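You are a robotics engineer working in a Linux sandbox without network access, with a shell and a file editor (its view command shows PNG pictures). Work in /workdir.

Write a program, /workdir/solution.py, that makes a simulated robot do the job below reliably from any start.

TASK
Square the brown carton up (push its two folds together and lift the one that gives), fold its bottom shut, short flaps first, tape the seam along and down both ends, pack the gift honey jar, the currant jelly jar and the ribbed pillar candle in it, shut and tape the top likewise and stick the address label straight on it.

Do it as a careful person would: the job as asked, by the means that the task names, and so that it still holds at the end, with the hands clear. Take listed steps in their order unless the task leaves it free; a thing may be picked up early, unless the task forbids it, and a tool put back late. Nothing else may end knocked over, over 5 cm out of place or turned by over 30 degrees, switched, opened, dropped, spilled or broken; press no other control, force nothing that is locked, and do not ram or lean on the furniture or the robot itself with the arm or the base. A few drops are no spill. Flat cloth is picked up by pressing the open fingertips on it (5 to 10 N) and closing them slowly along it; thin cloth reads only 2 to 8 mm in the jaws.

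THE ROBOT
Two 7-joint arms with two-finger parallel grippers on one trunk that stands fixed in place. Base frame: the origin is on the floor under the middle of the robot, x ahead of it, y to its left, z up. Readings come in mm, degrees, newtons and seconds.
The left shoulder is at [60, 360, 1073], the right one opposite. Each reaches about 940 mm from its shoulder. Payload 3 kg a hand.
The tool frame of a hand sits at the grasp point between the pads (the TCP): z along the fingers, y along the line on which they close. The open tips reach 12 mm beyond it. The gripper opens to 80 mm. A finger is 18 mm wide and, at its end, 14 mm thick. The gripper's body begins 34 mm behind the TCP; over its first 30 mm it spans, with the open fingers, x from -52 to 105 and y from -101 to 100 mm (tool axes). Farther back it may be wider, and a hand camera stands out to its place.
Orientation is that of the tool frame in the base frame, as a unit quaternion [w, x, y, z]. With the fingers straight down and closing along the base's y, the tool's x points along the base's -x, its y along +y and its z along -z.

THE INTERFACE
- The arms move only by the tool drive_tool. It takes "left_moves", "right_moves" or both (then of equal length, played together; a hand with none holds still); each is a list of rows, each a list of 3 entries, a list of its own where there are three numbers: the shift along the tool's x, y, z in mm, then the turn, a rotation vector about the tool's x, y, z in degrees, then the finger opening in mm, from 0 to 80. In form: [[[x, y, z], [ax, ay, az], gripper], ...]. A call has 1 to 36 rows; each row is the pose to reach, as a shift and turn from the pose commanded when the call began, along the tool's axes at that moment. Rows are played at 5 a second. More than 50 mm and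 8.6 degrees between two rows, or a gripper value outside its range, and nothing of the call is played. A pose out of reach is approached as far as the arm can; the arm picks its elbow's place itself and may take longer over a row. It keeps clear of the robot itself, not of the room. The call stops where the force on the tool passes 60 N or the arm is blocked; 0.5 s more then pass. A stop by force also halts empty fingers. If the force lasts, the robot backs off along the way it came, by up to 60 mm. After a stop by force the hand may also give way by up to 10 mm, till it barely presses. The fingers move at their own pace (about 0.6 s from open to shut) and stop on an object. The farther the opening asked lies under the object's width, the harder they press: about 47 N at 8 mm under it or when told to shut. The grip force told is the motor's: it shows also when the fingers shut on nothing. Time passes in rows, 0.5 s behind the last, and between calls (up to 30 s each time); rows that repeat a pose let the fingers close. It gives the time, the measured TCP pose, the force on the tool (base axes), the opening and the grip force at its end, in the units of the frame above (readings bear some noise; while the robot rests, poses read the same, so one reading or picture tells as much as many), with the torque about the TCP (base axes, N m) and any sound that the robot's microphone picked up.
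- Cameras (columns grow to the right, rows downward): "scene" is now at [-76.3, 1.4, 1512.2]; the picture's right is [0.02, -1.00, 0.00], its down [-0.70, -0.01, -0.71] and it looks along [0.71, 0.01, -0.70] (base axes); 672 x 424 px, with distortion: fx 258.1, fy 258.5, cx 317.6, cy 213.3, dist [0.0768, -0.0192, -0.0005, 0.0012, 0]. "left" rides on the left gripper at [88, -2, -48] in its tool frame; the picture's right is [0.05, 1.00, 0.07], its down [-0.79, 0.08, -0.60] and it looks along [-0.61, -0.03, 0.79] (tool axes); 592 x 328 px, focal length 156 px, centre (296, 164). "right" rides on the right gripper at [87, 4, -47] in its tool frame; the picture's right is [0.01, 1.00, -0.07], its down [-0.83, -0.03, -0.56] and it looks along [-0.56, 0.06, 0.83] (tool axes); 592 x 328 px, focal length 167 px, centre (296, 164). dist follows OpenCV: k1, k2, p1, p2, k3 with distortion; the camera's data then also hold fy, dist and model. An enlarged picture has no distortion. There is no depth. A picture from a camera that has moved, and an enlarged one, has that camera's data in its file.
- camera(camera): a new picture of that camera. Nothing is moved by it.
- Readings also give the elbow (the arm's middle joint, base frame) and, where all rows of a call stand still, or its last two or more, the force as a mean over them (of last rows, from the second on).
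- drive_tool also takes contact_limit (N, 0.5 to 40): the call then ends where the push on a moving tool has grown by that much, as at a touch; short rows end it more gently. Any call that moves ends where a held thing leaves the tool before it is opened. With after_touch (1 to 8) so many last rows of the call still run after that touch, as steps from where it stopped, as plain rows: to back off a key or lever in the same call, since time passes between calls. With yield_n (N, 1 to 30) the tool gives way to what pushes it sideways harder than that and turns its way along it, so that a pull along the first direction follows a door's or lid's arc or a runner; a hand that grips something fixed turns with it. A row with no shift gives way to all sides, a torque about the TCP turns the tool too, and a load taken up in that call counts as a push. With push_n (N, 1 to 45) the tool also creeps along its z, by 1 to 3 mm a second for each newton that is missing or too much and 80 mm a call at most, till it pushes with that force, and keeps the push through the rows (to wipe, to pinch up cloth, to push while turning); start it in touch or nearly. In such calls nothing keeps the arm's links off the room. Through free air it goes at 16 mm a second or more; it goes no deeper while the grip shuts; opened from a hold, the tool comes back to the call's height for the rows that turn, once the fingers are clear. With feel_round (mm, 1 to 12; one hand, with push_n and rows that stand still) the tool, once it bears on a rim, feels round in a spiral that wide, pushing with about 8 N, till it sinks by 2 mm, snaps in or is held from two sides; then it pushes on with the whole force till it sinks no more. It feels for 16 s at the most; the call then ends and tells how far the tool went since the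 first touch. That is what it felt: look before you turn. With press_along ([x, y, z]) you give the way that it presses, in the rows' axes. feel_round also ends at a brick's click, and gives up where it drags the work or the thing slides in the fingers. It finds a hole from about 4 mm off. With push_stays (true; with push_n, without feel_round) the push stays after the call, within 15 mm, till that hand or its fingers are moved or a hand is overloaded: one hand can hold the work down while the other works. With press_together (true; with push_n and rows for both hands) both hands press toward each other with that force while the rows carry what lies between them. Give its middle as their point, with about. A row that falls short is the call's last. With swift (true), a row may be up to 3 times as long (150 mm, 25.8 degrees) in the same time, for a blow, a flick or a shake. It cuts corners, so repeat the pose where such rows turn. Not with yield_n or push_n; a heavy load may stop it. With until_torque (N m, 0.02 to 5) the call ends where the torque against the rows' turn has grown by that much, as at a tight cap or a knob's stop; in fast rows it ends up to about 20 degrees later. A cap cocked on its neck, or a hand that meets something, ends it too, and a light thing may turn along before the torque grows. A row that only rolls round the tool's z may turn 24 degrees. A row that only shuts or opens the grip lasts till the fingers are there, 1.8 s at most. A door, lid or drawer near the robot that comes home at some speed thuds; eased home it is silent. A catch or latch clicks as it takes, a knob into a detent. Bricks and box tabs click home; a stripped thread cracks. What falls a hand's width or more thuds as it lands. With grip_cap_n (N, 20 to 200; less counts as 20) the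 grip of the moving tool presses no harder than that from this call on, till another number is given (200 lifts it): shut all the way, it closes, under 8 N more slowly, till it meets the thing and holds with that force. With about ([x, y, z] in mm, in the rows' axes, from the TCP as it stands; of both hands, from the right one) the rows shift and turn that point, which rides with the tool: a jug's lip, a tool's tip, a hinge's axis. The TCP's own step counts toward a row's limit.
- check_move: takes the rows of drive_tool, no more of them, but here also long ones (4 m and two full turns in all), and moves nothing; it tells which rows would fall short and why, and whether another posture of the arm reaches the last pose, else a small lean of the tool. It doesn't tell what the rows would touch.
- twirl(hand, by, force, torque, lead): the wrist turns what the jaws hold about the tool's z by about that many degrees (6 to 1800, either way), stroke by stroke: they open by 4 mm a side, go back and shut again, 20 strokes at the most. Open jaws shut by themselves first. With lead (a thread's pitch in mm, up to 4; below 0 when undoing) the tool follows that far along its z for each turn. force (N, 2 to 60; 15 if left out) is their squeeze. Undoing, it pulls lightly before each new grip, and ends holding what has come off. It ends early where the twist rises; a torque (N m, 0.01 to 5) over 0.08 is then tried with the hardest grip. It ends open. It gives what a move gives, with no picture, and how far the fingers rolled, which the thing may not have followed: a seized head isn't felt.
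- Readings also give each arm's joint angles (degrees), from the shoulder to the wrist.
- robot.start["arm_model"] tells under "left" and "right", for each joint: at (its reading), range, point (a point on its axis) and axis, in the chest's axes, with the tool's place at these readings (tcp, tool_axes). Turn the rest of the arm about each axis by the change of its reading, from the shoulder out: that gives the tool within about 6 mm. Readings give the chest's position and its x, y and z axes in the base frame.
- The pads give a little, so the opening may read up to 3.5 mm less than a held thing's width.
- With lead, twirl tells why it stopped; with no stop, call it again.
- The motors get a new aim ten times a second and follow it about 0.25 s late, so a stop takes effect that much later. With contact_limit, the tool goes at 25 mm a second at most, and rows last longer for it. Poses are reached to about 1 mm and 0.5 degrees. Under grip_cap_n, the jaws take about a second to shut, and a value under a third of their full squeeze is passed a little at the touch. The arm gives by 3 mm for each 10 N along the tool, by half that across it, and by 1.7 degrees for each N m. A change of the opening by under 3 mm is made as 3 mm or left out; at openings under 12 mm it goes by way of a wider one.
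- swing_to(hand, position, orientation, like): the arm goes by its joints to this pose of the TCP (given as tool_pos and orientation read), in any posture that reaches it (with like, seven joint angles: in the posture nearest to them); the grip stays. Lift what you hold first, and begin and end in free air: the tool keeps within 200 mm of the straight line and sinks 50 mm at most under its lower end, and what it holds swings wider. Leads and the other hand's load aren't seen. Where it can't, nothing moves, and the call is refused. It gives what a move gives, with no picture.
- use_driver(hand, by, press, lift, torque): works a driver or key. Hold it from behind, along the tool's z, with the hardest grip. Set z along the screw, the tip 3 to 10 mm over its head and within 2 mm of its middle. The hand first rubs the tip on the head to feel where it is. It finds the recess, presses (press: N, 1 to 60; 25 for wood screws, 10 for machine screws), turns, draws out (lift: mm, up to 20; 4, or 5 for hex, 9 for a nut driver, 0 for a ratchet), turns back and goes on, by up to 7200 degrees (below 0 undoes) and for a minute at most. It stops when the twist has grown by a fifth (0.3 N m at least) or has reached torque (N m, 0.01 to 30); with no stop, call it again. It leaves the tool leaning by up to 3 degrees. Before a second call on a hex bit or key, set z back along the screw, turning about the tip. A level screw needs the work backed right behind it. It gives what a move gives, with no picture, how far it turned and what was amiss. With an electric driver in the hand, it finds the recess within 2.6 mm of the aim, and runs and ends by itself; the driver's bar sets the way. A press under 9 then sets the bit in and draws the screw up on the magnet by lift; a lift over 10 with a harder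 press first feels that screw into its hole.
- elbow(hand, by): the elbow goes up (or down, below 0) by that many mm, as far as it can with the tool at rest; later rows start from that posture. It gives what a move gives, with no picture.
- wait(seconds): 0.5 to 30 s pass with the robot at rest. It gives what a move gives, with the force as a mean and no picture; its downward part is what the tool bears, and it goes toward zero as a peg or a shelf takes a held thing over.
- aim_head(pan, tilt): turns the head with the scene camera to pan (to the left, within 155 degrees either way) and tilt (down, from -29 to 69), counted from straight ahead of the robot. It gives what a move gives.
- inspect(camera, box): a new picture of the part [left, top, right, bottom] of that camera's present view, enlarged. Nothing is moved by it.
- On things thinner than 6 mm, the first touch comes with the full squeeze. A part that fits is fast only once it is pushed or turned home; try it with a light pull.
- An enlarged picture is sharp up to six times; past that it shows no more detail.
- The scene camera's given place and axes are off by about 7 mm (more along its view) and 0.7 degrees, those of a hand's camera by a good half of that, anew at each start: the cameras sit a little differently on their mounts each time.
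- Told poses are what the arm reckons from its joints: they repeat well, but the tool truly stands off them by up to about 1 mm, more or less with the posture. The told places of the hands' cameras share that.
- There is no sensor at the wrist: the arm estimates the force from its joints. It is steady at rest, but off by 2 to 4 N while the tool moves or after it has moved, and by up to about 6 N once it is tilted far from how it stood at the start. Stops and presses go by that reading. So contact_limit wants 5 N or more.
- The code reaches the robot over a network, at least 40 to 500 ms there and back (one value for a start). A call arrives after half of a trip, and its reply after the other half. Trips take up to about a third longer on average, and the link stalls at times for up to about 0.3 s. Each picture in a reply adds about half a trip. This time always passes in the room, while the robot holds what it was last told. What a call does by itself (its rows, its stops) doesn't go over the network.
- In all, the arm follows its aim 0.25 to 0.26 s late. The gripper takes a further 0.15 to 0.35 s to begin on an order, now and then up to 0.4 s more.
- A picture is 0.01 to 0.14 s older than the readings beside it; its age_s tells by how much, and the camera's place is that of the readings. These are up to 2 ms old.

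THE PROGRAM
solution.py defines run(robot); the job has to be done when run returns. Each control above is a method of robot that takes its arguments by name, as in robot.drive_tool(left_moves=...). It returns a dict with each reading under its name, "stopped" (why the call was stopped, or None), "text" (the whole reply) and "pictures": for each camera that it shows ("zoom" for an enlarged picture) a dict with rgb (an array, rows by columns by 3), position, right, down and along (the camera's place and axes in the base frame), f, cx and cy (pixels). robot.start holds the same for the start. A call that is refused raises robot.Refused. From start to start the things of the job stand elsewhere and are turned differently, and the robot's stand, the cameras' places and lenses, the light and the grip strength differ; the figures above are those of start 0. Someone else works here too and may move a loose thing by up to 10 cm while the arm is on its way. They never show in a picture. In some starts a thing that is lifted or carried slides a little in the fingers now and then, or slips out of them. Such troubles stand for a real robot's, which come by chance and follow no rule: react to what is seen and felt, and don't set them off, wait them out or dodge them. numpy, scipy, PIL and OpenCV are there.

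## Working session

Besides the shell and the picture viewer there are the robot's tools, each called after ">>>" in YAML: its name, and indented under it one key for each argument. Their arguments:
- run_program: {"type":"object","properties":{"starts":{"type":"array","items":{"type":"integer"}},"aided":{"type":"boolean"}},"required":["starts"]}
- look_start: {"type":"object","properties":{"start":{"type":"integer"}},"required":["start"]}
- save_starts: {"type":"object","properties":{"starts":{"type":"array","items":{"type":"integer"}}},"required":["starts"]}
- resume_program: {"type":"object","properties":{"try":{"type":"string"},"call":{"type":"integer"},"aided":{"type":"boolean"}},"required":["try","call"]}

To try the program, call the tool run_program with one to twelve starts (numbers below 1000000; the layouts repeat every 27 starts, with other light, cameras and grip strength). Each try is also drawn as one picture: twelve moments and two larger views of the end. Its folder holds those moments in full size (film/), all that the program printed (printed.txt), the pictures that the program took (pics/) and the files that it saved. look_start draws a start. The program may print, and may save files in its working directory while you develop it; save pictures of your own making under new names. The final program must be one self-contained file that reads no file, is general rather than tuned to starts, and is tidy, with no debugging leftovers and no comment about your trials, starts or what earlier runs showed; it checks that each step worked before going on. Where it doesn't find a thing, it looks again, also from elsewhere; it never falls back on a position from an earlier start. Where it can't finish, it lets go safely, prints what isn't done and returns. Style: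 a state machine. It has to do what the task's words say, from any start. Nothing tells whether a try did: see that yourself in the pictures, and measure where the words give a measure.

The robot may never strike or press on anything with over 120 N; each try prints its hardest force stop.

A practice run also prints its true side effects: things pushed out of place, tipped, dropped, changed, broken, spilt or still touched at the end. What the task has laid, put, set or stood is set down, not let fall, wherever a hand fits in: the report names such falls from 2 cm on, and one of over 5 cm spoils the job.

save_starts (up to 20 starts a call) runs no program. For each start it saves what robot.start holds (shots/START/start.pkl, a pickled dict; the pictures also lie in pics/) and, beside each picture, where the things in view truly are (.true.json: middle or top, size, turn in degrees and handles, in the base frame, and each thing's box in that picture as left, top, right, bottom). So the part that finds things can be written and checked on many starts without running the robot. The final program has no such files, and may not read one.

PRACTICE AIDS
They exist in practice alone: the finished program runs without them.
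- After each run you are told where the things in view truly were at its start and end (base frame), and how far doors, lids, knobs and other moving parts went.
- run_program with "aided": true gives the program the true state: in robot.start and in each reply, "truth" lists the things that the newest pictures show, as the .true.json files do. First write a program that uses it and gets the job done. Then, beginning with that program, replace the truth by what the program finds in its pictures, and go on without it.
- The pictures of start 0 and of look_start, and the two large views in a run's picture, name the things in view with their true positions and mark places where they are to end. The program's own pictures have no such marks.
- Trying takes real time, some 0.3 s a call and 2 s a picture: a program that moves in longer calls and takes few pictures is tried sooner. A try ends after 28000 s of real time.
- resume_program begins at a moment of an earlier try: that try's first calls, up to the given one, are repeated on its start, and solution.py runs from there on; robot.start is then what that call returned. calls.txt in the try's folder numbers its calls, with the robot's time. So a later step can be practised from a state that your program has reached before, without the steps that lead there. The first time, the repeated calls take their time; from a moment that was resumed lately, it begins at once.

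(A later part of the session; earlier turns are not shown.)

```bash
cd /workdir/dev; cat src/55_tape.py src/57_label.py src/58_room.py
```

```text
# ---------------------------------------------------------------- the tape gun
# Its axes: x from the handle to the roller, y toward the roll, z up as it lies.

ROLLER = vec(139, -54, 0)
ROLLER_RADIUS = 12.0
GUN_GRASP = vec(-42, -18, 0)
GUN_TO_TOOL = np.diag([-1.0, 1.0, -1.0])
GUN_BALLS = np.array([[*GUN_TO_TOOL @ (vec(x, y, 0) - GUN_GRASP), radius]
                      for x, y, radius in ((-135, -18, 22), (-95, -18, 22), (37, 8, 58), (105, -35, 35))])
GUN_HALF_THICKNESS = 28.0
TAPE_DOWN = 43.0
AT_WALL = HALF_LENGTH + ROLLER_RADIUS
UP_WALL, OVER_LID, DOWN_WALL = 0.0, 6.0, 88.0


def gun_pose(roller, travel, pitch, wind=0.0, slid=0.0):
    """The right hand that holds the gun's roller at a point, its handle pitched ahead from upright.

    The wrist is rolled on by wind; slid is how far the handle has come out of the jaws.
    """
    x = -Z * cos(pitch) - travel * sin(pitch)
    y = -travel * cos(pitch) + Z * sin(pitch)
    gun = np.column_stack([x, y, np.cross(x, y)])
    return Pose(roller + gun @ (GUN_GRASP - ROLLER - X * slid), gun @ GUN_TO_TOOL @ turn(Z, wind), 0)


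def brace_pose(box, kind):
    """The left hand pressing on the far long flap, clear of the gun's way."""
    point = box.at(-20, 56, LID)
    if kind == 0:
        return Pose.touching(point, axes(leaning(box.v, 28), x=box.v), (FINGER_HALF_WIDTH, 0, FINGER_END), 50)
    return pusher(point, box.v, 30, kind, 40)


def tape_script(box, grasp, fork, kind):
    """The gun is taken at grasp, run from the far end wall over the lid to the near one, and laid back.

    In a weak grip it sags as it is lifted; pressing its side against the carton's trues it up again.
    """
    def gun(along, up, pitch=OVER_LID, across=0.0, wind=0.0):
        return gun_pose(box.at(along, across, LID + up), -box.u, pitch, wind)

    brace, lifted, beside = brace_pose(box, kind), grasp.up(150), -HALF_WIDTH - GUN_HALF_THICKNESS
    aside = gun(50, 60, across=-230)
    return {"approach": [(fork, lifted.jaws(64)), (None, grasp.up(45).jaws(64))],
            "reach": rights([grasp.jaws(64)]),
            "lift": rights([grasp.up(40), lifted]),
            "bring": rights([aside, gun(40, -58, across=-220)]),
            "true up": rights([gun(40, -58, across=beside + 2)]),
            "rise": rights([gun(40, -58, across=beside - 10), gun(50, 40, across=beside - 10)]),
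            "start": rights([gun(AT_WALL + 20, -TAPE_DOWN, UP_WALL, wind=30), gun(AT_WALL, 30, UP_WALL), gun(70, 12)]),
            "change": lefts([fork.up(45), fork.up(60).by(box.v * 90), brace.up(45), brace]),
            "finish": rights([gun(0, 12), gun(-AT_WALL, 20), gun(-AT_WALL - 8, 0, DOWN_WALL),
                              gun(-AT_WALL, -TAPE_DOWN, DOWN_WALL), gun(-AT_WALL - 25, -TAPE_DOWN, 30)]),
            "back": rights([gun(-AT_WALL - 25, 60, 30), gun(-60, 70, 20, -130), aside, lifted]),
            "lay": rights([grasp.up(15)])}


def peek_script(box, lean):
    """The right hand holds its camera beyond the far end wall."""
    peek = Pose(box.at(125, 0, LID + 32), axes(leaning(box.u, lean), x=box.u), 80)
    return {"peek": rights([peek.by(Z * 60 - box.u * 40), peek])}


class TapeRun:
    """One pass of the gun's roller up the far end wall, along the seam and down the near end wall.

    Places are those of the roller's axle: along u from the carton's middle, and up from its lid.
    """
    FAR_PUSH, LID_PUSH, NEAR_PUSH, HOLD = 6.5, 11.0, 8.5, 27.0

    def __init__(self, bot, box):
        self.bot, self.box = bot, box
        self.slid = self.wind = self.along = 0.0
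        self.sink = 2.0
        self.tare = np.zeros(3)

    def go(self, *places, across=0.0, step=10):
        """Takes the roller through places (along, up, pitch)."""
        poses = [gun_pose(self.box.at(along, across, LID + up), -self.box.u, pitch, self.wind, self.slid)
                 for along, up, pitch in places]
        self.bot.go("right", *poses, step=step, angle=5, hold=2)

    def missing(self, push, outward):
        return push - (self.bot.force("right") - self.tare) @ outward

    def feel(self, by, what):
        """Moves the roller till it touches. Tells how far that was."""
        self.tare, start = self.bot.force("right"), self.bot.pose("right").p
        require(self.bot.touch("right", by), f"the gun's roller does not find {what}")
        self.bot.bear("left", self.HOLD)
        return norm(self.bot.pose("right").p - start)

    def land(self, along, across=0.0):
        """Feels for the lid, which tells how far the gun has slid out of the jaws."""
        self.along = along
        self.go((along, 40, OVER_LID), across=across, step=20)
        self.slid += 40 - ROLLER_RADIUS - self.feel(-Z * 60, "the lid")

    def climb(self):
        """The wrist's roll presses the roller on the far wall. That prises weak jaws apart, so it goes by torque."""
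        bot = self.bot
        self.go((self.along, 40, OVER_LID), across=-60)
        self.go((AT_WALL + 15, 40, UP_WALL), (AT_WALL + 15, -TAPE_DOWN, UP_WALL), step=25)
        self.go((AT_WALL + 8, -TAPE_DOWN, UP_WALL))
        tare, width = bot.torque("right"), bot.gap("right")
        wanted = self.FAR_PUSH * (ROLLER[0] - GUN_GRASP[0]) / 1000
        self.wind = 2.2 * wanted
        for up in np.linspace(-TAPE_DOWN, 0, 3, endpoint=False):
            while True:
                self.go((AT_WALL, up, UP_WALL), step=6)
                missing = wanted - (tare - bot.torque("right")) @ self.box.v
                prised = bot.gap("right") > width + 1
                if missing < 0.2 or self.wind > 26:
                    break
                require(prised or self.wind < 12, "the gun's roller does not find the far wall")
                self.wind += 7 if prised else max(1, 2 * missing)
        self.go((AT_WALL, 0, UP_WALL), step=6)
        self.wind = 0.0
        self.go((AT_WALL, 0, UP_WALL), (AT_WALL + 8, 0, UP_WALL), (AT_WALL + 5, 30, UP_WALL))

    def roll_to(self, end):
        for self.along in (self.along, *np.linspace(self.along, end, math.ceil((self.along - end) / 35) + 1)):
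            self.go((self.along, ROLLER_RADIUS - self.sink, OVER_LID))
            self.sink += np.clip(0.18 * self.missing(self.LID_PUSH, Z), -3, 3)

    def descend(self):
        """The gun points at the near wall, so that the push runs along its handle."""
        self.go((-HALF_LENGTH + 2, ROLLER_RADIUS - self.sink, OVER_LID), (-AT_WALL - 4, 18, OVER_LID))
        self.go(*((-AT_WALL - 10, 14, pitch) for pitch in np.linspace(OVER_LID, DOWN_WALL, 7)[1:]),
                (-AT_WALL - 14, -8, DOWN_WALL), (-AT_WALL - 11, -8, DOWN_WALL))
        self.along = self.feel(self.box.u * 30, "the near wall") - AT_WALL - 11 + 1
        for up in (-8, *np.linspace(-8, -TAPE_DOWN, 4)):
            self.go((self.along, up, DOWN_WALL), step=6)
            self.along += np.clip(0.25 * self.missing(self.NEAR_PUSH, -self.box.u), -2, 3)

    def cut(self):
        """Tips the handle up till the blade is heard to part the tape."""
        for pitch in (76, 64, 54, *range(46, 19, -5)):
            self.go((self.along, -TAPE_DOWN, pitch))
            if "snap" in self.bot.now["text"]:
                break
            self.along += np.clip(0.8 * self.missing(5, -self.box.u), -3, 4)
        self.go((-AT_WALL - 25, -TAPE_DOWN, pitch))


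# ---------------------------------------------------------------- the label
# Its place is given as a Box: its middle, and the way from its free end to the end that rests on the feeder.

OVERHANG, PINCHED = 28.5, 15.0


def label_place(box):
    return Box(box.at(-5, 38, LID), box.yaw)


def shove_script(box, travel):
    """The open left hand pushes the shut carton to the right by its left wall."""
    def fingers(travel):
        return Pose.touching(box.at(0, HALF_WIDTH - travel, LID - 28), axes(-Z, x=box.v), (-FINGER_HALF_WIDTH, 0, FINGER_END), 80)

    return {"approach": lefts([fingers(-12).up(60)]),
            "push": lefts([fingers(-12), fingers(travel)]),
            "leave": lefts([fingers(travel - 10), fingers(travel - 10).up(70)])}


def label_script(label, place):
    """The left hand, pointing down and ahead, peels the label off its feeder and brings it down on its place."""
    def pinch(label):
        R = axes(label.u * cos(40) - Z * sin(40), x=label.v)
        return Pose.touching(label.at(OVERHANG - LABEL_HALF_LENGTH), R, (0, 0, FINGER_END + OVERHANG - PINCHED), 0)

    take, lay = pinch(label).up(5), pinch(place)
    laid = lay.by(place.u * 3 + Z * 17)
    return {"approach": lefts([take.by(Z * 80 - label.u * 45).jaws(50), take.by(-label.u * 40).jaws(50)]),
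            "reach": lefts([take.jaws(50)]),
            "peel": lefts([take.by(Z * 50 + label.u * 16), take.by(Z * 120 + label.u * 16)]),
            "carry": lefts([lay.by(place.u * 34 + Z * 100)]),
            "lay": lefts([lay.by(place.u * ahead + Z * up) for ahead, up in ((34, 70), (18, 52), (7, 32))] + [laid]),
            "let go": lefts([laid.by(-place.u * 35).jaws(10)]),
            "leave": lefts([laid.by(Z * 30 - place.u * 80 + place.v * 90).jaws(10), laid.by(Z * 100 - place.u * 90 + place.v * 220).jaws(10)])}


def dab_script(place, lean):
    """The right hand presses the label on, place by place, from its far end to the near one."""
    def finger(along):
        R = axes(leaning(place.u, lean), x=place.u)
        return Pose.touching(place.at(along), R, (FINGER_HALF_WIDTH, 0, FINGER_END), 24)

    return {"approach": rights([finger(44).by(Z * 90 + place.u * 30), finger(44).up(12)]),
            "dabs": rights([finger(along) for along in (44, 14, -14, -44)])}


# ---------------------------------------------------------------- room on the table

SHOULDERS = {"left": vec(60, 360), "right": vec(60, -360)}
HANDIEST, WORK_YAW, LYING_YAW = vec(660, -150), -26.0, -63.0
NUDGES = list(product((LEFT, FAR), (0, 30, -30, 60, -60), (30, 60, 90, 120)))


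def stretch(hand, point):
    return norm(point[:2] - SHOULDERS[hand])


def hand_balls(script):
    """Balls that cover the hands all through a script."""
    balls = []
    for pose in filter(None, (pose for part in script.values() for pair in part for pose in pair)):
        hand = np.vstack([HAND_BALLS, [[0, side * (pose.gap / 2 + 7), 2, 10] for side in (-1, 1)]])
        balls.append(np.c_[pose.p + hand[:, :3] @ pose.R.T, hand[:, 3]])
    return np.vstack(balls)


def card_balls(*shapes):
    return np.pad(edge_marks(np.vstack(shapes))[0][::5], ((0, 0), (0, 1)))


def room(balls, posts):
    """How far balls stay from each of some upright posts (x, y, top, radius)."""
    beside = np.linalg.norm(balls[:, None, :2] - posts[:, :2], axis=2) - posts[:, 3]
    above = balls[:, None, 2] - posts[:, 2]
    return (np.where(above > 0, np.hypot(np.maximum(beside, 0), above), beside) - balls[:, 3:]).min(0)


def goods_posts(places):
    return np.array([[*place + Z * 70, 27] for place in places]).reshape(-1, 4)


@dataclass
class Opening:
    """How the flat carton is to be opened: the nudge due first, where it is to lie, and the room that all this takes."""
    nudge: dict | None
    lying: Box
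    balls: np.ndarray


class Layout:
    """Finds room for the work between the table's edge, the label's feeder and the tape gun."""

    def __init__(self, edge, label, gun):
        self.edge = edge
        feeder = [[*label.at(along, across), 22] for along in (-14, 26, 66) for across in (-40, 0, 40)]
        feeder += [[*label.at(-38, across), 20] for across in (-20, 20)]
        parts = ((37, 8, 56), (105, -35, 25), (139, -54, 14), (-40, -18, 18), (-90, -18, 16), (-140, -18, 16))
        self.fixtures = np.array(feeder + [[*gun.at(along, across, 54), radius] for along, across, radius in parts])
        self.spot, self.work_balls = self._work_spot()

    def inside(self, point):
        return (point - self.edge.c) @ self.edge.u

    def _work_spot(self):
        """Where the carton is to stand, and balls for all that comes low over the table there."""
        high, low = (Box(vec(*HANDIEST, self.edge.c[2] + up), WORK_YAW) for up in (ON_FLAPS, ON_BOTTOM))
        shut = card_balls(slabs(low, SHUT, SHUT))
        work = np.vstack([shut, card_balls(slabs(low, (-42, 0, -100, -120), SHUT)), [*low.at(170, 0, 20), 35],
                          hand_balls(flip_script(high, low, (16, 0), 0)), hand_balls(spread_script(low, low, True)),
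                          hand_balls(long_flaps_script(low, (0, 0, -55, -70), (1, 1), 0))])

        def cost(shift):
            moved = vec(*shift, 0, 0)
            c = low.c + moved[:3]
            faults = (4 - room(work + moved, self.fixtures).min(), 22 - room(shut + moved, self.fixtures).min(),
                      stretch("left", c) - 822, stretch("right", c) - 665, (122 - self.inside(c)) / 2)
            return norm(moved * (1.5, 1, 0, 0)) + 5 * np.maximum(faults, 0).sum()

        shift = vec(*min(product(range(-30, 51, 10), range(-110, 41, 10)), key=cost), 0, 0)
        return low.at(up=-ON_BOTTOM) + shift[:3], work + shift

    def _lying_places(self, flat):
        """Places where the carton may come to lie as it is opened, each with its cost."""
        if stretch("left", flat.at(-110)) < 785 and stretch("right", flat.at(282)) < 810:
            for shift in product((0, 35, -35, 70, -70), (0, 40, -40, 80, -80)):
                c = flat.c + vec(*shift, 0)
                if c[0] > 590 and c[1] > -300 and stretch("right", c) < 675 and self.inside(c) > 90:
                    yield norm(shift) / 70 + ((flat.yaw - LYING_YAW) / 35) ** 2, Box(c, LYING_YAW)

    def openings(self, flat):
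        """The ways to open the flat carton that keep clear of the fixtures, the easiest first."""
        ways, front = [], [(0, [], flat)]
        for _ in range(3):
            ways += [(cost + more, nudges, end, lying) for cost, nudges, end in front for more, lying in self._lying_places(end)]
            front = [(cost + 1 + nudge[2] / 200 + abs(nudge[1]) / 200, nudges + [(start, *nudge)], end)
                     for cost, nudges, start in front if len(nudges) < 2 for nudge in NUDGES
                     if self.inside((end := nudged(start, *nudge)).at(80)) > 85 and self._can_nudge(start, *nudge[:2])]
        least = np.minimum(room(card_balls(lying_slabs(flat)), self.fixtures) - 6, 8)
        for _, nudges, end, lying in sorted(ways, key=lambda way: way[0]):
            shapes = [start for start, *_ in nudges[1:]] + [end, lying, replace(lying, corner=141)]
            cards = card_balls(*map(lying_slabs, shapes))
            if (room(cards, self.fixtures) > least).all():
                scripts = [nudge_script(*nudge) for nudge in nudges] + [square_script(end, lying)]
                hands = np.vstack([hand_balls(script) for script in scripts])
                if room(hands, self.fixtures).min() > 6:
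                    yield Opening(scripts[0] if nudges else None, lying, np.vstack([cards, hands]))

    def _can_nudge(self, flat, wall, offset):
        point = flat_edge(flat, wall, offset)
        return stretch("right", point) < 890 and room(np.array([[*point, 20]]), self.fixtures).min() > 0
```

```bash
cd /workdir/dev; cat src/45_eyes.py
```

```text
# ---------------------------------------------------------------- finding things

BENCH, BENCH_HALF = vec(720, -170, 0), (270, 720)
TABLE_TOP = 32.0
MOUNT_DOUBT = vec(0.7, 0.7, 0.7, 6, 6, 9)
LOOKOUTS = {"left": vec(520, 150, 400), "right": vec(520, -330, 400)}


class Eyes:
    """Finds the things of the job. Each finder raises Trouble where it does not see its thing."""

    def __init__(self, bot):
        self.bot = bot
        self.camera = "scene"
        self.lenses = dict(bot.now["pictures"])
        self.mounts = {camera: np.zeros(6) for camera in self.lenses}
        self.held_at = {hand: bot.pose(hand) for hand in HANDS}
        self.table = 750.0
        self.fit = 0.0

    def look(self, middle, half, camera=None, height=0.0):
        """An enlarged picture of the room around a point."""
        camera = camera or self.camera
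        corners = middle + np.array(list(product((-1, 1), repeat=3))) * (*np.broadcast_to(half, 2), height)
        if camera in HANDS:
            now, then = self.bot.pose(camera), self.held_at[camera]
            corners = then.p + (corners - now.p) @ now.R @ then.R.T
        lens = View(self.lenses[camera], self.mounts[camera])
        pixels = np.clip(lens.pixel(corners), 0, lens.size)
        extent = lens.size * np.clip(((np.ptp(pixels, axis=0) + 8) / lens.size).max(), 1 / 6, 1)
        low = np.clip((pixels.min(0) + pixels.max(0) - extent) / 2, 0, lens.size - extent)
        reply = self.bot.call("inspect", camera=camera, box=[int(edge) for edge in (*low, *(low + extent))])
        return View(reply["pictures"]["zoom"], self.mounts[camera])

    def seek(self, hand, finder, *arguments):
        """Runs a finder with the head camera and, where that fails, with the camera of a hand held over the table."""
        with suppress(Trouble):
            return finder(*arguments)
        self.bot.go(hand, replace(PARKED[hand], p=LOOKOUTS[hand] + Z * self.table), hold=2)
        self.camera = hand
        try:
            return finder(*arguments)
        finally:
            self.camera = "scene"
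            self.bot.go(hand, PARKED[hand])

    def overview(self):
        return self.look(BENCH + Z * self.table, BENCH_HALF)

    def sight_fingers(self, camera, hand):
        pose = self.bot.pose(hand)
        view = self.look(pose.p, 100 if camera == "scene" else (12, 55), camera, 15)
        return [(view.picture, *seen) for seen in finger_pixels(view, pose, 45 if camera == "scene" else 14)]

    def calibrate(self, camera, sightings):
        """Finds how a camera truly sits, from where it saw fingers. Tells how many of the sightings agree."""
        def misses(mount):
            views = [View(picture, mount) for picture, _, _ in sightings]
            return np.reshape([(view.pixel(point) - pixel) * norm(point - view.eye) / view.focal
                               for view, (_, point, pixel) in zip(views, sightings)], (-1, 2))

        def faults(mount, trust):
            return np.r_[(misses(mount) * trust[:, None]).ravel() / 0.6, mount / MOUNT_DOUBT]

        mount = np.zeros(6)
        for leeway in (40, 20, 10, 5, 3, 3):
            trust = 1 / (1 + (misses(mount) ** 2).sum(1) / leeway ** 2)
            mount = least_squares(faults, mount, args=[trust]).x
        self.mounts[camera] = mount
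        return int((trust > 0.5).sum())

    def arm_balls(self):
        return np.vstack([self.bot.arms[hand].balls(self.bot.joints(hand)) for hand in HANDS])

    def flat_carton(self):
        """The flat carton, sought as the best oblong of its size that is warmer in colour than its surround."""
        points = grid(BENCH + Z * (self.table + 8), (330, 720), 4)
        colour = self.overview().colour(points)
        warmth = np.float32(1.5 * colour[..., 0] - colour[..., 2])
        rise = np.stack(np.gradient(cv2.GaussianBlur(warmth, (0, 0), 1.5)), -1)
        best = (0.25, None)
        for yaw in range(-180, 0, 3):
            box, sides = Box(np.zeros(3), yaw), []
            for out, along, reach, length in ((box.u, box.v, 188, 125), (box.v, box.u, 128, 185)):
                for sign in (1, -1):
                    line = np.zeros((121, 121), np.float32)
                    ends = [tuple(int(round(c)) for c in 60 + (sign * out * reach + along * end)[1::-1] / 4) for end in (-length, length)]
                    cv2.line(line, *ends, 1)
                    sides.append(cv2.filter2D(np.tanh(-sign * rise @ out[:2] / 0.05), -1, line / line.sum()))
            score = (np.mean(sides, 0) + np.min(sides, 0)) / 2 * (np.abs(points[..., 0] - BENCH[0]) < 200)
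            if score.max() > best[0]:
                best = (score.max(), Box(points.reshape(-1, 3)[score.argmax()] - box.u * 80 - Z * 8, yaw, 2))
        require(best[1], "the flat carton is not to be seen")
        return best[1]

    def fitted(self, view, shape, guesses, doubt):
        """The figures of the carton that fit best: near one of the guesses or, if clearly better, farther off."""
        balls = self.arm_balls()
        fits = [(*fit_slabs(view, shape, guess, doubt, balls), 0.04) for guess in guesses]
        if len(fits) > 1 or fits[0][1] < 0.5:
            fits += [(*fit_slabs(view, shape, search_slabs(view, shape, guess, balls), doubt, balls), 0)
                     for guess in guesses]
        figures, self.fit, _ = max(fits, key=lambda found: found[1] + found[2])
        require(self.fit > 0.33, "the carton is not to be seen as it should be")
        return figures

    def lying_carton(self, guess, doubt=(10, 10, 2, 0.1)):
        def box(figures):
            return Box(vec(*figures[:2], self.table), *figures[2:])

        rise = sin(guess.corner)
        view = self.look(guess.at(80 * cos(guess.corner), 0, 80 * rise), (190, 215), height=50 * rise)
        return box(self.fitted(view, lambda figures: lying_slabs(box(figures)),
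                               [(*guess.c[:2], guess.yaw, guess.corner)], doubt))

    def upright_carton(self, guess, likely):
        """The carton and the angles of its upper flaps, which are expected near one of the likely sets."""
        def box(figures):
            return Box(vec(*figures[:2], guess.c[2]), *figures[2:4])

        lower = UPRIGHT if guess.c[2] > self.table + 100 else SHUT
        doubts = (0.5, 0.5, 3, 3) if min(map(min, likely)) > 80 else (8, 8, 8, 8)
        view = self.look(guess.at(up=20 - 20 * cos(lower[0])), (150, 200), height=100)
        figures = self.fitted(view, lambda figures: slabs(box(figures), figures[4:], lower),
                              [(*guess.c[:2], guess.yaw, guess.corner, *flaps) for flaps in likely],
                              (9, 9, 2.5, 2, *doubts))
        return box(figures), figures[4:]

    def is_shut(self, box):
        """Whether the right long flap, which faces the camera, shows at no open angle."""
        view, balls, no_shift = self.look(box.at(up=LID), 170), self.arm_balls(), np.zeros((1, 3))
        shapes = [slabs(box, (90, 90, 90, angle), SHUT) for angle in range(-84, 67, 3)]
        return all(support(view, edge_marks(parts[RIGHT_FLAP])[:, FREE_EDGES], parts, balls, no_shift)[0] < 0.65
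                   for parts in shapes)

    def seam_is_taped(self, box):
        view = self.look(box.at(up=LID), 140, height=30)
        return shows_tape(view, box, [(along, LID) for along in range(-100, 101, 10)])

    def end_is_taped(self, box, end, camera):
        view = self.look(box.at(end * HALF_LENGTH, 0, 20), 70, camera, 40)
        return shows_tape(view, box, [(end * HALF_LENGTH, LID - down) for down in range(12, 29, 2)])

    def table_edge(self, flat):
        """The table's front edge, as a Box on it whose u points over the table."""
        def change(edge, height):
            colour = view.colour(edge.at(up=height) + depths[:, None, None] * edge.u + np.arange(-450, 450, 10)[:, None] * edge.v)
            return contrast(np.median(colour[:-3] - colour[3:], 1), 0, 0.15)

        view, depths, edges = self.overview(), np.arange(0, -230, -2.0), []
        for yaw in np.arange(-20, 20.1, 0.5):
            edge = Box(flat.at(80) - X * 70, yaw)
            score = change(edge, 0) + change(edge, -TABLE_TOP)
            edges.append((score.max(), Box(edge.at(depths[score.argmax()] - 3), yaw)))
        score, edge = max(edges, key=lambda found: found[0])
        require(score > 0.4, "the table's edge is not to be seen")
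        return edge

    def label(self):
        """The address label on its feeder: a light oblong of its size with a dark surround."""
        view, points = self.overview(), grid(BENCH + vec(60, 0, self.table + LABEL_HEIGHT), BENCH_HALF, 2)
        for level in np.arange(4.0, 5.3, 0.2):
            for rough in light_oblongs(view, points, level, 2):
                if lightness_beside(view, rough, -5) > 1.7 * lightness_beside(view, rough, 10):
                    if label := self.label_near(rough):
                        return label
        raise Trouble("the address label is not to be seen")

    def label_near(self, rough):
        """The label, if it lies flat near a place."""
        view = self.look(rough.c, 90)
        paper = np.percentile(np.exp(view.colour(grid(rough.c, 30, 2)).min(-1)), 75)
        level = math.log((paper + lightness_beside(view, rough, 10)) / 2)
        return next(light_oblongs(view, grid(rough.c, 85, 0.5), level, 0.5), None)

    def gun(self):
        rough = self.gun_in(self.overview(), BENCH, BENCH_HALF, 2.5)
        return self.gun_in(self.look(rough.at(-35, 0, 40), 140), rough.c, 200, 1)

    def gun_in(self, view, middle, half, step):
        """The tape gun, by its red hub and handle; u runs from the handle to the roller."""
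        points = grid(vec(*middle[:2], self.table + GUN_HUB[2]), half, step)
        red = broad(is_red(view.colour(points)) & view.shows(points), 5 / step)
        parts = [rectangle(patch) for patch in patches(red, points, 1500 / step ** 2)]
        stem = np.subtract(GUN_HUB, GUN_HANDLE)
        for (hub, _, across, narrow), (handle, _, length, _) in permutations(parts, 2):
            way = hub - view.onto(handle, self.table + GUN_HANDLE[2])
            if 42 < narrow <= across < 90 and 90 < length < 180 and abs(norm(way) - norm(stem)) < 30:
                yaw = azimuth(way) - math.degrees(math.asin(stem[1] / norm(way[:2])))
                return Box(hub - turn(Z, yaw) @ GUN_HUB, yaw)
        raise Trouble("the tape gun is not to be seen")

    def likenesses(self, view, good, middle, half, least):
        """Where things with this good's top stand, within half of a middle that lies on the same level."""
        def tops(around, half, step, least):
            return round_tops(view, grid(around, half, step), good.radius, COLOURED[good], least)

        return [tops(top, 2, 0.5, 0)[0] - Z * good.top for top in tops(middle + Z * good.top, half, 1.5, least)]

    def good(self, good, middle, half):
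        """Where a good stands, within half of a middle."""
        view = self.look(middle + Z * 35, np.maximum(half, 120), height=35)
        for place in self.likenesses(view, good, middle, half, 0.55):
            if has_neck(view, place + Z * good.top) != (good is CANDLE):
                return place
        raise Trouble(f"the {good.name} is not to be seen")

    def good_below(self, hand, good, middle, half, others=()):
        """Where a hand's camera sees a good; others are the places of other goods."""
        view = self.look(middle + Z * good.top, 100, hand)
        for place in self.likenesses(view, good, middle, 18, 0.3) or self.likenesses(view, good, middle, half, 0.5):
            if all(norm(place - other) > 38 for other in others):
                return place
        raise Trouble(f"the {good.name} is not to be seen from the {hand} hand")

    def fallen_good(self, good, middle, others):
        """A good that lies on its side near a place: its middle, and as u the way to its top."""
        def lying(yaw):
            box = Box(middle + Z * good.body, yaw)
            back = np.array([box.at(along * good.top, across) + unit(view.eye - box.c) * 20
                             for along in (-0.4, -0.2, 0, 0.2, 0.4) for across in (-14, -7, 0, 7, 14)])
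            colours = view.colour(back + shifts[:, None])
            coloured = COLOURED[good](colours)
            score = support(view, lying_outline(box, good, view.eye), NO_SLABS, balls[:0], shifts)
            i = np.argmax(score := score * np.minimum(1, 2.5 * coloured.mean(1)))
            hues = np.where(coloured[i], hue(colours[i]), -1)
            return score[i], Box(box.c + shifts[i], yaw + 180 * (np.median(hues[:5]) > np.median(hues[-5:])))

        view, shifts = self.look(middle, 190), grid(np.zeros(3), 180, 2).reshape(-1, 3)
        balls = np.array([[*other + Z * 35, 38] for other in others]).reshape(-1, 4)
        shifts = shifts[~hidden(middle + Z * good.body + shifts, view.eye, NO_SLABS, balls)]
        score, box = max(map(lying, range(0, 180, 5)), key=lambda found: found[0])
        require(score > 0.5, f"the {good.name} is not to be seen, standing or lying")
        return box

    def bare_places(self, view, edge, start, goods):
        """Places with only table or goods all round: no other thing there, nor the table's end, crosses the grain."""
        step = 3
        across = (start - edge.c) @ edge.v + np.arange(0, 800, step)
        points = edge.c + np.arange(6, 330, step)[:, None, None] * edge.u + across[:, None] * edge.v
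        colour = ndimage.uniform_filter1d(view.colour(points), 3, 0)
        change = np.roll(colour, 1, 1) - np.roll(colour, -1, 1)
        marked = np.linalg.norm(change, axis=2) > 0.17
        balls = np.array([[*place + Z * up, 36] for place in goods for up in (5, 35, 65)])
        marked &= ~hidden(points.reshape(-1, 3), view.eye, NO_SLABS, balls).reshape(marked.shape)
        marks, _ = ndimage.label(marked, np.ones((3, 3)))
        bare = (~marked | (np.bincount(marks.ravel())[marks] < 12)) & view.shows(points)
        ends = np.linalg.norm(np.median(change * view.shows(points)[..., None], 0), axis=1)
        bare[:, 330 // step + np.argmax(ends[330 // step:-1]):] = False
        free = ndimage.distance_transform_edt(np.pad(bare, 1))[1:-1, 1:-1] * step > 42
        return points[::4, ::4][free[::4, ::4]]
```

```bash
cd /workdir/dev; cat src/20_arm.py; cat b.py harness.py; sed -n 1,200p aid.py; cat st.py off.py; ls
```

```text
# ---------------------------------------------------------------- arm postures

HAND_BALLS = np.array([[0, 0, -238, 52], [0, 0, -185, 50], [0, 0, -130, 48], [0, -68, -115, 26], [0, -72, -65, 32],
                       [0, -25, -65, 34], [0, 25, -65, 34], [0, 72, -65, 32], [93, 0, -66, 24],
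                       [50, 0, -90, 15], [0, 0, -15, 25]], float)
FOREARM_BALLS = np.array([[-310, 0, 60], [-235, 0, 60], [-180, 50, 50], [-125, 85, 32], [-65, 90, 34],
                          [0, 72, 60], [0, 0, 55]], float)
TRUNK_BALLS = np.array([[-40, 0, 800, 190], [-40, 0, 950, 190], [-40, 0, 1100, 190],
                        [-60, 0, 1300, 110], [-76, 0, 1480, 130]], float)
LIMB, LIMB_AND_WRIST = slice(0, 9), slice(0, 11)
AMPLE = 22


def clearance(a, b):
    """The least distance between two sets of balls (x, y, z, radius)."""
    apart = np.linalg.norm(a[..., :, None, :3] - b[..., None, :, :3], axis=-1)
    return (apart - a[..., :, None, 3] - b[..., None, :, 3]).min((-1, -2))


class Arm:
    """Kinematics of one arm, for many postures (rows of joint angles) at once."""

    def __init__(self, model, chest, chest_axes):
        to_base = np.array(chest_axes, float)
        self.at = np.array(model["at"], float)
        self.low, self.high = np.array(model["range"], float).T
        self.points = np.array(model["point"]) @ to_base + chest
        self.axes = np.array([unit(a) for a in model["axis"]]) @ to_base
        self.tcp = np.array(model["tcp"]) @ to_base + chest
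        tool = np.array(model["tool_axes"]) @ to_base
        self.tool = axes(tool[2], x=tool[0])
        self.skew = np.array([np.cross(np.eye(3), a) for a in self.axes])

    def forward(self, q):
        a = np.radians(q - self.at)[..., None, None]
        joints = np.eye(3) + np.sin(a) * self.skew + (1 - np.cos(a)) * (self.skew @ self.skew)
        R, t = np.broadcast_to(np.eye(3), (len(q), 3, 3)), np.zeros((len(q), 3))
        points, pins = [], []
        for i in range(7):
            points.append(R @ self.points[i] + t)
            pins.append(R @ self.axes[i])
            R = R @ joints[:, i]
            t = points[-1] - R @ self.points[i]
        return R @ self.tcp + t, R @ self.tool, np.stack(points, 1), np.stack(pins, 1)

    def solve(self, q, pose, rounds=3):
        """Goes to a pose by the least joint motion, as the robot's own control does."""
        for _ in range(rounds):
            p, R, points, pins = self.forward(q)
            twist = Rotation.from_matrix(pose.R @ R.transpose(0, 2, 1)).as_rotvec()
            miss = np.c_[pose.p - p, 300 * twist]
            J = np.concatenate([np.cross(pins, p[:, None] - points), 300 * pins], 2)
            normal = J.transpose(0, 2, 1) @ J + 100 * np.eye(6)
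            step = np.degrees(J @ np.linalg.solve(normal, miss[..., None]))[..., 0]
            step *= (20 / np.maximum(20, np.abs(step).max(1)))[:, None]
            q = np.clip(q + step, self.low, self.high)
        return q, np.linalg.norm(miss, axis=1)

    def postures(self, pose, near):
        """Many postures that reach a pose; the first comes from the posture near."""
        q = self.at + np.random.default_rng(0).normal(0, 1, (70, 7)) * [50, 35, 60, 25, 80, 35, 80]
        q, miss = self.solve(np.clip(np.vstack([near, q]), self.low + 5, self.high - 5), pose, 30)
        return q[miss < 1]

    def balls(self, q):
        """Balls that cover elbow, forearm and hand."""
        shape = q.shape[:-1]
        p, R, points, pins = self.forward(q.reshape(-1, 7))
        elbow, wrist = points[:, 3], points[:, 5]
        outward = pins[:, 4] * np.sign(((wrist - elbow) * pins[:, 4]).sum(1, keepdims=True))
        centres = [elbow + pins[:, 3] * aside for aside in (-50, 50)]
        centres += [wrist + outward * along + pins[:, 5] * aside for along, aside, _ in FOREARM_BALLS]
        centres += [p + R @ ball[:3] for ball in HAND_BALLS]
        radii = np.broadcast_to(np.r_[60, 60, FOREARM_BALLS[:, 2], HAND_BALLS[:, 3]], (len(p), len(centres)))
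        return np.dstack([np.stack(centres, 1), radii]).reshape(*shape, -1, 4)

    def follow(self, q, path, floor):
        """Joint tracks along a path, and how far each stays from limits, trunk and table."""
        track, margin = [q], np.full(len(q), np.inf)
        for a, b in zip(path[:1] + path, path):
            count = a.steps_to(b, 35, 9)
            for i in range(1, count + 1):
                q, miss = self.solve(q, a.toward(b, i / count))
                spare = np.minimum(np.minimum(q - self.low, self.high - q).min(1), q[:, 3] - 28)
                margin = np.minimum(margin, np.where(miss > 3, -miss, spare))
            track.append(q)
        track = np.stack(track[1:], 1)
        limb = self.balls(track)[:, :, LIMB]
        room = np.minimum(clearance(limb, TRUNK_BALLS), (limb[..., 2] - limb[..., 3]).min(2) - floor)
        return track, np.minimum(margin, room.min(1) / 2)
#!/usr/bin/env python3
"""b.py [-r run state] [-s stop] [-v st1,st2(=2)] [-n (no aid)] : build the dev solution.py"""
import sys,glob,base64,os,py_compile
a=sys.argv[1:]; saved=[]; first=''; stop=''; verb={}; aid=True
while a:
    if a[0]=='-r':
        rn,_,sn=a[1].partition('/'); d=glob.glob('/workdir/runs/%03d_*%s'%(int(rn),sn and 'start'+sn))[0]; f=sorted(glob.glob(f'{d}/st_*{a[2]}.pkl' if not a[2].isdigit() else f'{d}/st_{int(a[2]):04d}_*.pkl'))[-1]
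        saved.append(base64.b64encode(open(f,'rb').read()).decode()); print('resume',os.path.basename(d),'call',int(os.path.basename(f).split('_')[1])); a=a[3:]
    elif a[0]=='-s': stop=a[1]; a=a[2:]
    elif a[0]=='-v': verb={x.split('=')[0]:int((x+'=1').split('=')[1]) for x in a[1].split(',')}; a=a[2:]
    elif a[0]=='-f': first=a[1]; a=a[2:]
    elif a[0]=='-n': aid=False; a=a[1:]
src=''.join(open(f).read() for f in sorted(glob.glob('/workdir/dev/src/*.py')))+open('/workdir/dev/harness.py').read()
if aid: src+=open('/workdir/dev/aid.py').read()
if os.path.exists('/workdir/dev/x.py'): src+=open('/workdir/dev/x.py').read()
open('/workdir/solution.py','w').write(src+f'SAVED={saved!r}; STOP_AT={stop!r}; START={first!r}; VERBOSE={verb!r}\n'); py_compile.compile('/workdir/solution.py',doraise=True)
from lint import lint
print(lint(open('/workdir/solution.py').read()) or 'ok')


# ================= development harness =================
import pickle, base64, traceback, sys, os
np.set_printoptions(suppress=True, precision=0, linewidth=200)
_log=open('log.txt','w'); _tr=open('trace.txt','w'); import re
def log(*a):
    _log.write(' '.join(str(x) for x in a)+'\n'); _log.flush()
def print(t): tb=traceback.extract_tb(sys.exc_info()[2]); log(t[11:90],[x.line[:45] for x in tb if x.name==D.state][:1],'' if isinstance(sys.exc_info()[1],Trouble) else [f'EXC {x.name}:{x.line[:60]}' for x in tb[-3:]],f'@{D.n}')
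class D: n=0; verbose=False; truth={}; state=''
def fmt(v,k=0): return ','.join(f'{x:.{k}f}' for x in v)
_call=Bot.call
def call(s,name,**k):
    o=_call(s,name,**k); D.n+=1
    st=[x for x in traceback.extract_stack() if x.name not in('_play','move','go','both','shift','call','step','run','<module>','look','g')]
    _tr.write(f"{D.n} {o.get('clock',0):.0f}s {name[:4]} "+'>'.join(x.name for x in st if x.filename==st[-1].filename)[-32:]+' '+''.join(re.findall(r'\["([a-z ]+)"\]',' '.join(x.line or '' for x in st[-3:]))[-1:])+' |'+' |'.join(f" {h[0]}{'*' if h+'_moves' in k or k.get('hand')==h else ''} {fmt(o[h+'_tool_pos'])} F{fmt(o[h+'_force'])} T{fmt(o[h+'_torque'],1)} g{o[h+'_finger_gap']:.1f}/{o[h+'_grasp_force']:.0f}" for h in HANDS if h+'_force' in o).replace('-0,','0,').replace('-0 ','0 ').replace('-0.0','0').replace('0.0','0')+' | '+' '.join(l[:200] for l in o.get('text','').split('\n') if name=='drive_tool' and not l.startswith(('left_','right_','left j','right j','clock','chest','head p')) and 'as much' not in l)+(' TOUCH' if 'as much' in (o.get('stopped') or '') else ' STOP' if o.get('stopped') else '')+'\n'); _tr.flush()
    if 'truth' in o:
        t=o['truth']; t=t.get('things',t) if isinstance(t,dict) else t
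        if name in('camera','inspect','aim_head'): D.truth={x['name']:x for x in t}
    extra=[l[:90] for l in o.get('text','').split('\n') if l.startswith(('heard','the ')) and (D.verbose or l!='heard: rip')]
    if o.get('stopped') and (D.verbose or 'as much as' not in o['stopped']): extra.append('TOUCH' if 'as much as' in o['stopped'] else 'STOP '+o['stopped'][10:85])
    if name=='drive_tool' and (D.verbose or extra):
        f=sys._getframe(1)
        if not extra and 'bear' in [x.name for x in traceback.extract_stack(limit=8)]: return o
        while f.f_code.co_name in('_play','move','go','both','shift','jaws','touch','call'): f=f.f_back
        if extra or f.f_code.co_name not in('swing','park'): log(f' [{D.n}] {f.f_code.co_name}:{f.f_lineno-getattr(f.f_code,"co_firstlineno")}',*[f"{h[0]} {fmt(o[h+'_tool_pos'])} F{fmt(o[h+'_force'])} g{o[h+'_finger_gap']:.0f}" for h in HANDS if h+'_moves' in k or D.verbose==2],*extra)
    elif extra: log(f' [{D.n}]',name,*extra)
    return o
Bot.call=call
_plan=Bot.plan
def plan(s,*a,**k):
    p=_plan(s,*a,**k)
    if p.margin<4 or D.verbose: log(f'   plan {p.choice}/{len(a[0])} margin {p.margin:.0f}')
    return p
Bot.plan=plan
def carton(tag=''):
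    T=D.truth; out=[]
    for k,t in T.items():
        if 'now' in t and (abs(t['now'])>1.5 and 'back wall' not in k and 'right wall' not in k): out.append(k[13:].replace(' bottom flap','B').replace(' top flap','T').replace(' wall','W')+f"={t['now']:.0f}")
    c=T.get('brown carton'); i=T.get('brown carton inside')
    log('   ',tag,' '.join(sorted(out)),(fmt(c['centre']),c['yaw'],c['tilt']) if c else '', (fmt(i['top']),i['yaw']) if i else '')
def peek(bot,pt=None,half=250,cam='scene'):
    o=bot.call('camera',camera=cam)
    if pt is not None:
        P=o['pictures'][cam]; q=np.array([P['right'],P['down'],P['along']])@(pt-P['position']); H,W=P['rgb'].shape[:2]
        u=P['cx']+P['f']*q[0]/q[2]; v=P['cy']+P['f']*q[1]/q[2]; w=P['f']*half/q[2]; h=w*H/W; T=D.truth
        bot.call('inspect',camera=cam,box=[int(x) for x in(max(0,u-w),max(0,v-h),min(W,u+w),min(H,v+h))]); D.truth={**D.truth,**T}
def corner_truth():
    T=D.truth; return T['brown carton left wall']['now'] if 'brown carton left wall' in T else T['brown carton right wall']['now'] if 'brown carton right wall' in T else 88
def run(robot):
    if SAVED:
        job,D.n,state=load(robot); state=START or state
    else: job=Job(robot); state='prepare'
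    try:
        while state not in('end',STOP_AT):
            save(job,state); D.verbose=VERBOSE.get(state,0); D.state=state
            log(f'={state}@{D.n}')
            state=job.step(state) if hasattr(job,'step') else getattr(job,state)()
        save(job,state); log(f'== {state} @{D.n} t={job.bot.now["clock"]:.0f}')
    except Exception:
        e=sys.exc_info(); log('EXC',repr(e[1]),[f'{x.name}:{x.lineno}' for x in traceback.extract_tb(e[2])][1:],[l for l in job.bot.now.get('text','').split('\n') if not l.startswith(('left_','right_','clock','chest','head'))]); log(job.bot.joints('left'),job.bot.joints('right'))
    peek(job.bot,getattr(job,'box',Box(vec(670,-170,850),0)).c,330); carton('end')
import io
class Pk(pickle.Pickler):
    def persistent_id(s,o):
        if o is s.robot: return 'robot'
        if isinstance(o,np.ndarray) and o.dtype==np.uint8 and o.ndim==3: return o.shape
        if isinstance(o,Good): return {CANDLE:'CANDLE',HONEY:'HONEY',JELLY:'JELLY'}[o]
        if isinstance(o,type) and globals().get(o.__name__) is o and o.__module__==Job.__module__: return o.__name__
class Up(pickle.Unpickler):
    def persistent_load(s,k): return s.robot if k=='robot' else np.zeros(k,np.uint8) if isinstance(k,tuple) else globals()[k]
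def save(job,state):
    now=job.bot.now; job.bot.now={k:v for k,v in now.items() if k not in('pictures','truth','text')}
    with open(f'st_{D.n:04d}_{state}.pkl','wb') as f:
        p=Pk(f); p.robot=job.bot.robot; p.dump((job,D.n,state))
    job.bot.now=now
def load(robot):
    all=[]
    for b in SAVED:
        u=Up(io.BytesIO(base64.b64decode(b))); u.robot=robot; all.append(u.load())
    return min(all,key=lambda j:abs(j[0].bot.now['clock']-robot.start['clock'])+sum(norm(vec(*j[0].bot.now[k])-robot.start[k]) for k in('left_tool_pos','right_tool_pos','chest position')))
def true_upright(guess,flaps,bottom):
    T=D.truth; th=corner_truth()
    if 'brown carton inside' in T: c=T['brown carton inside']; p=vec(*c['top'])
    else: c=T['brown carton']; p=min((vec(*c['centre'])+k*81.5*heading(c['yaw']+90) for k in(1,-1)),key=lambda q:norm(q-guess.c))
    p=p+heading(c['yaw'])*163*cos(th)/2; p[2]=guess.c[2]
    names=[f'brown carton {w} {"bottom" if bottom else "top"} flap' for w in(('left','right','back','front') if bottom else('left','right','front','back'))]
    return Box(p,guess.yaw+wrap(c['yaw']-guess.yaw,180),th if bottom else 180-th),vec(*[T[n]['now'] if n in T else np.nan for n in names]),T['brown carton']['tilt']
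def cmp(name,s,a,r):
    T=D.truth
    if name=='lying_carton':
        c=T['brown carton inside']; t=Box(Box(vec(*c['top']),c['yaw']).at(0,42,-83),c['yaw'],corner_truth())
        return f'{fmt(t.c[:2])},{t.yaw:.0f},{t.corner:.0f}'+(f' e {fmt(r.c-t.c)},{r.yaw-t.yaw:.0f},{r.corner-t.corner:.0f}' if r else ''),None
    if name=='upright_carton':
        a=(a[0],a[1][0]); t,f,tilt=true_upright(a[0],a[1],a[0].c[2]>s.table+100); bad=not r or norm(r[0].c-t.c)>7 or abs(r[0].yaw-t.yaw)>3 or np.nanmax(np.r_[0,abs(r[1]-f)])>12
        return f'{fmt(t.c[:2])},{t.yaw:.0f},{t.corner:.0f} [{fmt(f)}]'+(f' tilt {tilt}' if 3<abs(tilt)<177 else '')+(f' e {fmt((r[0].c-t.c)[:2])},{r[0].yaw-t.yaw:.0f},{r[0].corner-t.corner:.0f} [{fmt(np.where(np.isnan(f),r[1],r[1]-f))}]' if r else ''),bad and not 10<abs(tilt)<170 and (t,np.where(np.isnan(f),a[1],f))
    if name[:4]=='good':
        a=a if name!='good' else (0,*a)
        t=next(t for k,t in T.items() if a[1].name in k); p=vec(*t['centre'][:2],a[2][2])
        return f'{a[1].name[:3]} '+(f'e {fmt((r-p)[:2])}' if r is not None else str(t['centre'])+str(t['tilt'])),None
    t=T['address label' if name=='label' else 'red tape gun']
    return f'e {fmt((r.c-t["centre"])[:2])},{wrap(r.yaw-t["yaw"],90):.0f}',None
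_fit=fit_slabs
def fit_slabs(*a):
    r=_fit(*a); D.fit=r[1]; return r
_look=Eyes.look
def look(s,*a,**k):
    v=_look(s,*a,**k); D.views.append(v); return v
Eyes.look=look; D.views=[]; D.fit=0
def packv(v): return dict(v.picture,rgb=cv2.imencode('.png',v.picture['rgb'])[1],axes=v.axes,eye=v.eye)
def plain(x): return ('V',packv(x)) if isinstance(x,View) else ('B',x.c,x.yaw,x.corner) if isinstance(x,Box) else ('G',x.name) if isinstance(x,Good) else x
def watch(name):
    f=getattr(Eyes,name)
    def g(s,*a,**k):
        D.views=[]; r=err=sub=None; D.fit=0
        try: r=f(s,*a,**k)
        except Trouble as e: err=e
        try: txt,sub=cmp(name,s,a,r)
        except Exception as e: b=r[0] if isinstance(r,tuple) else r; txt=f'? {fmt(b.c[:2])},{b.yaw:.0f},{b.corner:.0f}' if isinstance(b,Box) else '?'; txt+=f' [{fmt(r[1])}]' if isinstance(r,tuple) else ''
        small=' e ' in ' '+txt and name!='upright_carton' and max(abs(float(x)) for x in txt.split('e ')[-1].split(',')[:4])<(9 if name=='good_below' else 5) and not (name[0:2]=='ly' and r.corner>9)
        if not small and not (name=='gun' and r): log(f'   {name[:4]} {txt}'+(f' fit {D.fit:.2f}' if D.fit else '')+(' FAIL' if err else '')+(f' BAD@{D.n}' if sub else ''))
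        pickle.dump(dict(name=name,args=[plain(x) for x in a],views=[packv(v) for v in D.views],table=s.table,balls=s.arm_balls(),truth=D.truth),open(f'see_{D.n:04d}_{name}_{a[name!="good"].name[:3] if name[:4]=="good" else ""}.pkl','wb'))
        if err: raise err
        return r
    setattr(Eyes,name,g)
for _n in('lying_carton','upright_carton','label','gun','good','good_below'): watch(_n)
_cal=Eyes.calibrate
def calibrate(s,cam,si):
    r=_cal(s,cam,si); log('   cal',cam,r,len(si),fmt(s.mounts[cam],1)); return r
Eyes.calibrate=calibrate
def watch2(name):
    f=getattr(Eyes,name)
    def g(s,*a,**k):
        D.views=[]; r=f(s,*a,**k)
        if D.state=='check_label' and r: log(f'   label on lid {fmt(turn(Z,-a[0].yaw)@(r.c-a[0].c))} turn {wrap(r.yaw-a[0].yaw,180):.1f}')
        if name!='label_near' or D.state[-5:]=='label': pickle.dump(dict(name=name,args=[plain(x) for x in a],views=[packv(v) for v in D.views],table=s.table,balls=s.arm_balls(),truth=D.truth),open(f'see_{D.n:04d}_{name}_.pkl','wb'))
        return r
    setattr(Eyes,name,g)
for _n in('is_shut','seam_is_taped','end_is_taped','label_near'): watch2(_n)
_fg=Eyes.fallen_good
def fallen_good(s,good,*a):
    r=_fg(s,good,*a); t=[t for k,t in D.truth.items() if good.name in k]
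    log('   fallen',fmt(r.c),r.yaw,[(x['centre'],x['yaw'],x['tilt']) for x in t]); return r
Eyes.fallen_good=fallen_good
import glob,io,pickle,sys,types,os
import off as m
class Up(pickle.Unpickler):
    def persistent_load(s,k): return None if k=='robot' else m.np.zeros(k,'uint8') if isinstance(k,tuple) else getattr(m,k)
def states(pat): return [(f.split('runs/')[1][:-4].replace('_start','/'),Up(open(f,'rb')).load()[0]) for f in sorted(glob.glob('/workdir/runs/'+pat+'.pkl'))]
"""offline: the program's own planner on a fake robot"""
import glob,pickle,sys,time,itertools,warnings
exec(''.join(open(f).read() for f in sorted(glob.glob('/workdir/dev/src/*.py'))))
np.set_printoptions(suppress=True,precision=0,linewidth=200)
class Fake:
    Refused=KeyError
    def __init__(s,n=9): s.start=pickle.load(open(f'/workdir/shots/{n}/start.pkl','rb'))
bot=Bot(Fake()); zt=740; bot.floor=zt+70
SIDES=list(itertools.product((1,-1),repeat=2))
def each(scripts,**k): return [int(bot.plan([lanes(s)],**k).margin) if bot.plan([lanes(s)],**k).margin>-1e9 else -999 for s in scripts]
def m(s,**k): return int(max(-99,bot.plan([lanes(s)],**k).margin))
def why(s,**k):
    p=bot.plan([lanes(s)],**k); names=['aloft']+[f'{n}{i}' for n,part in s.items() for i in range(len(part))]; B={}; out=[f'{p.margin:.0f}']
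    for h in p.paths:
        A=bot.arms[h]; tr,mg=A.follow(p.postures[h][None],p.paths[h],bot.floor); q=tr[0]; B[h]=A.balls(q)
        sp=np.minimum(q-A.low,A.high-q); sp[:,3]=np.minimum(sp[:,3],q[:,3]-28); i,j=np.unravel_index(sp.argmin(),sp.shape)
        tk=clearance(B[h][:,LIMB],TRUNK_BALLS)/2
        out.append(f'{h} {mg[0]:.0f} (j{j+1} {sp.min():.0f} @{names[i]}; trunk {tk.min():.0f} @{names[tk.argmin()]})')
    if len(B)==2:
        L,R=B['left'],B['right']; d=np.linalg.norm(L[:,:,None,:3]-R[:,None,:,:3],axis=-1)-L[:,:,None,3]-R[:,None,:,3]; hh=d[:,11:,11:].min(); d[:,11:,11:]=999
        i,a,b=np.unravel_index(d.argmin(),d.shape); out.append(f'apart {d.min():.0f} @{names[i]} {BN[a]}/{BN[b]} hh {hh:.0f}')
    return ' | '.join(out)
BN='elb elb f310 f235 f180 plate plate wside wrist top l7 flange knob end- body body end+ cam bracket fingers'.split()
aid.py
arm.py
b.py
bak
bp.py
cal.py
cam.py
common.py
e.py
e1.py
ed.py
harness.py
kin.py
last.sh
lay.py
lays.py
ld.py
lg.sh
lib0.py
lint.py
log.txt
low.py
lt.sh
mk.sh
mont.py
off.py
old_roll.py
pv.py
reach1.py
reach2.py
rp.py
src
st.py
sv.py
t1.py
t2.py
t3.py
t4.py
t5.py
t6.py
tg.py
tgood.py
tr.sh
vg.py
```

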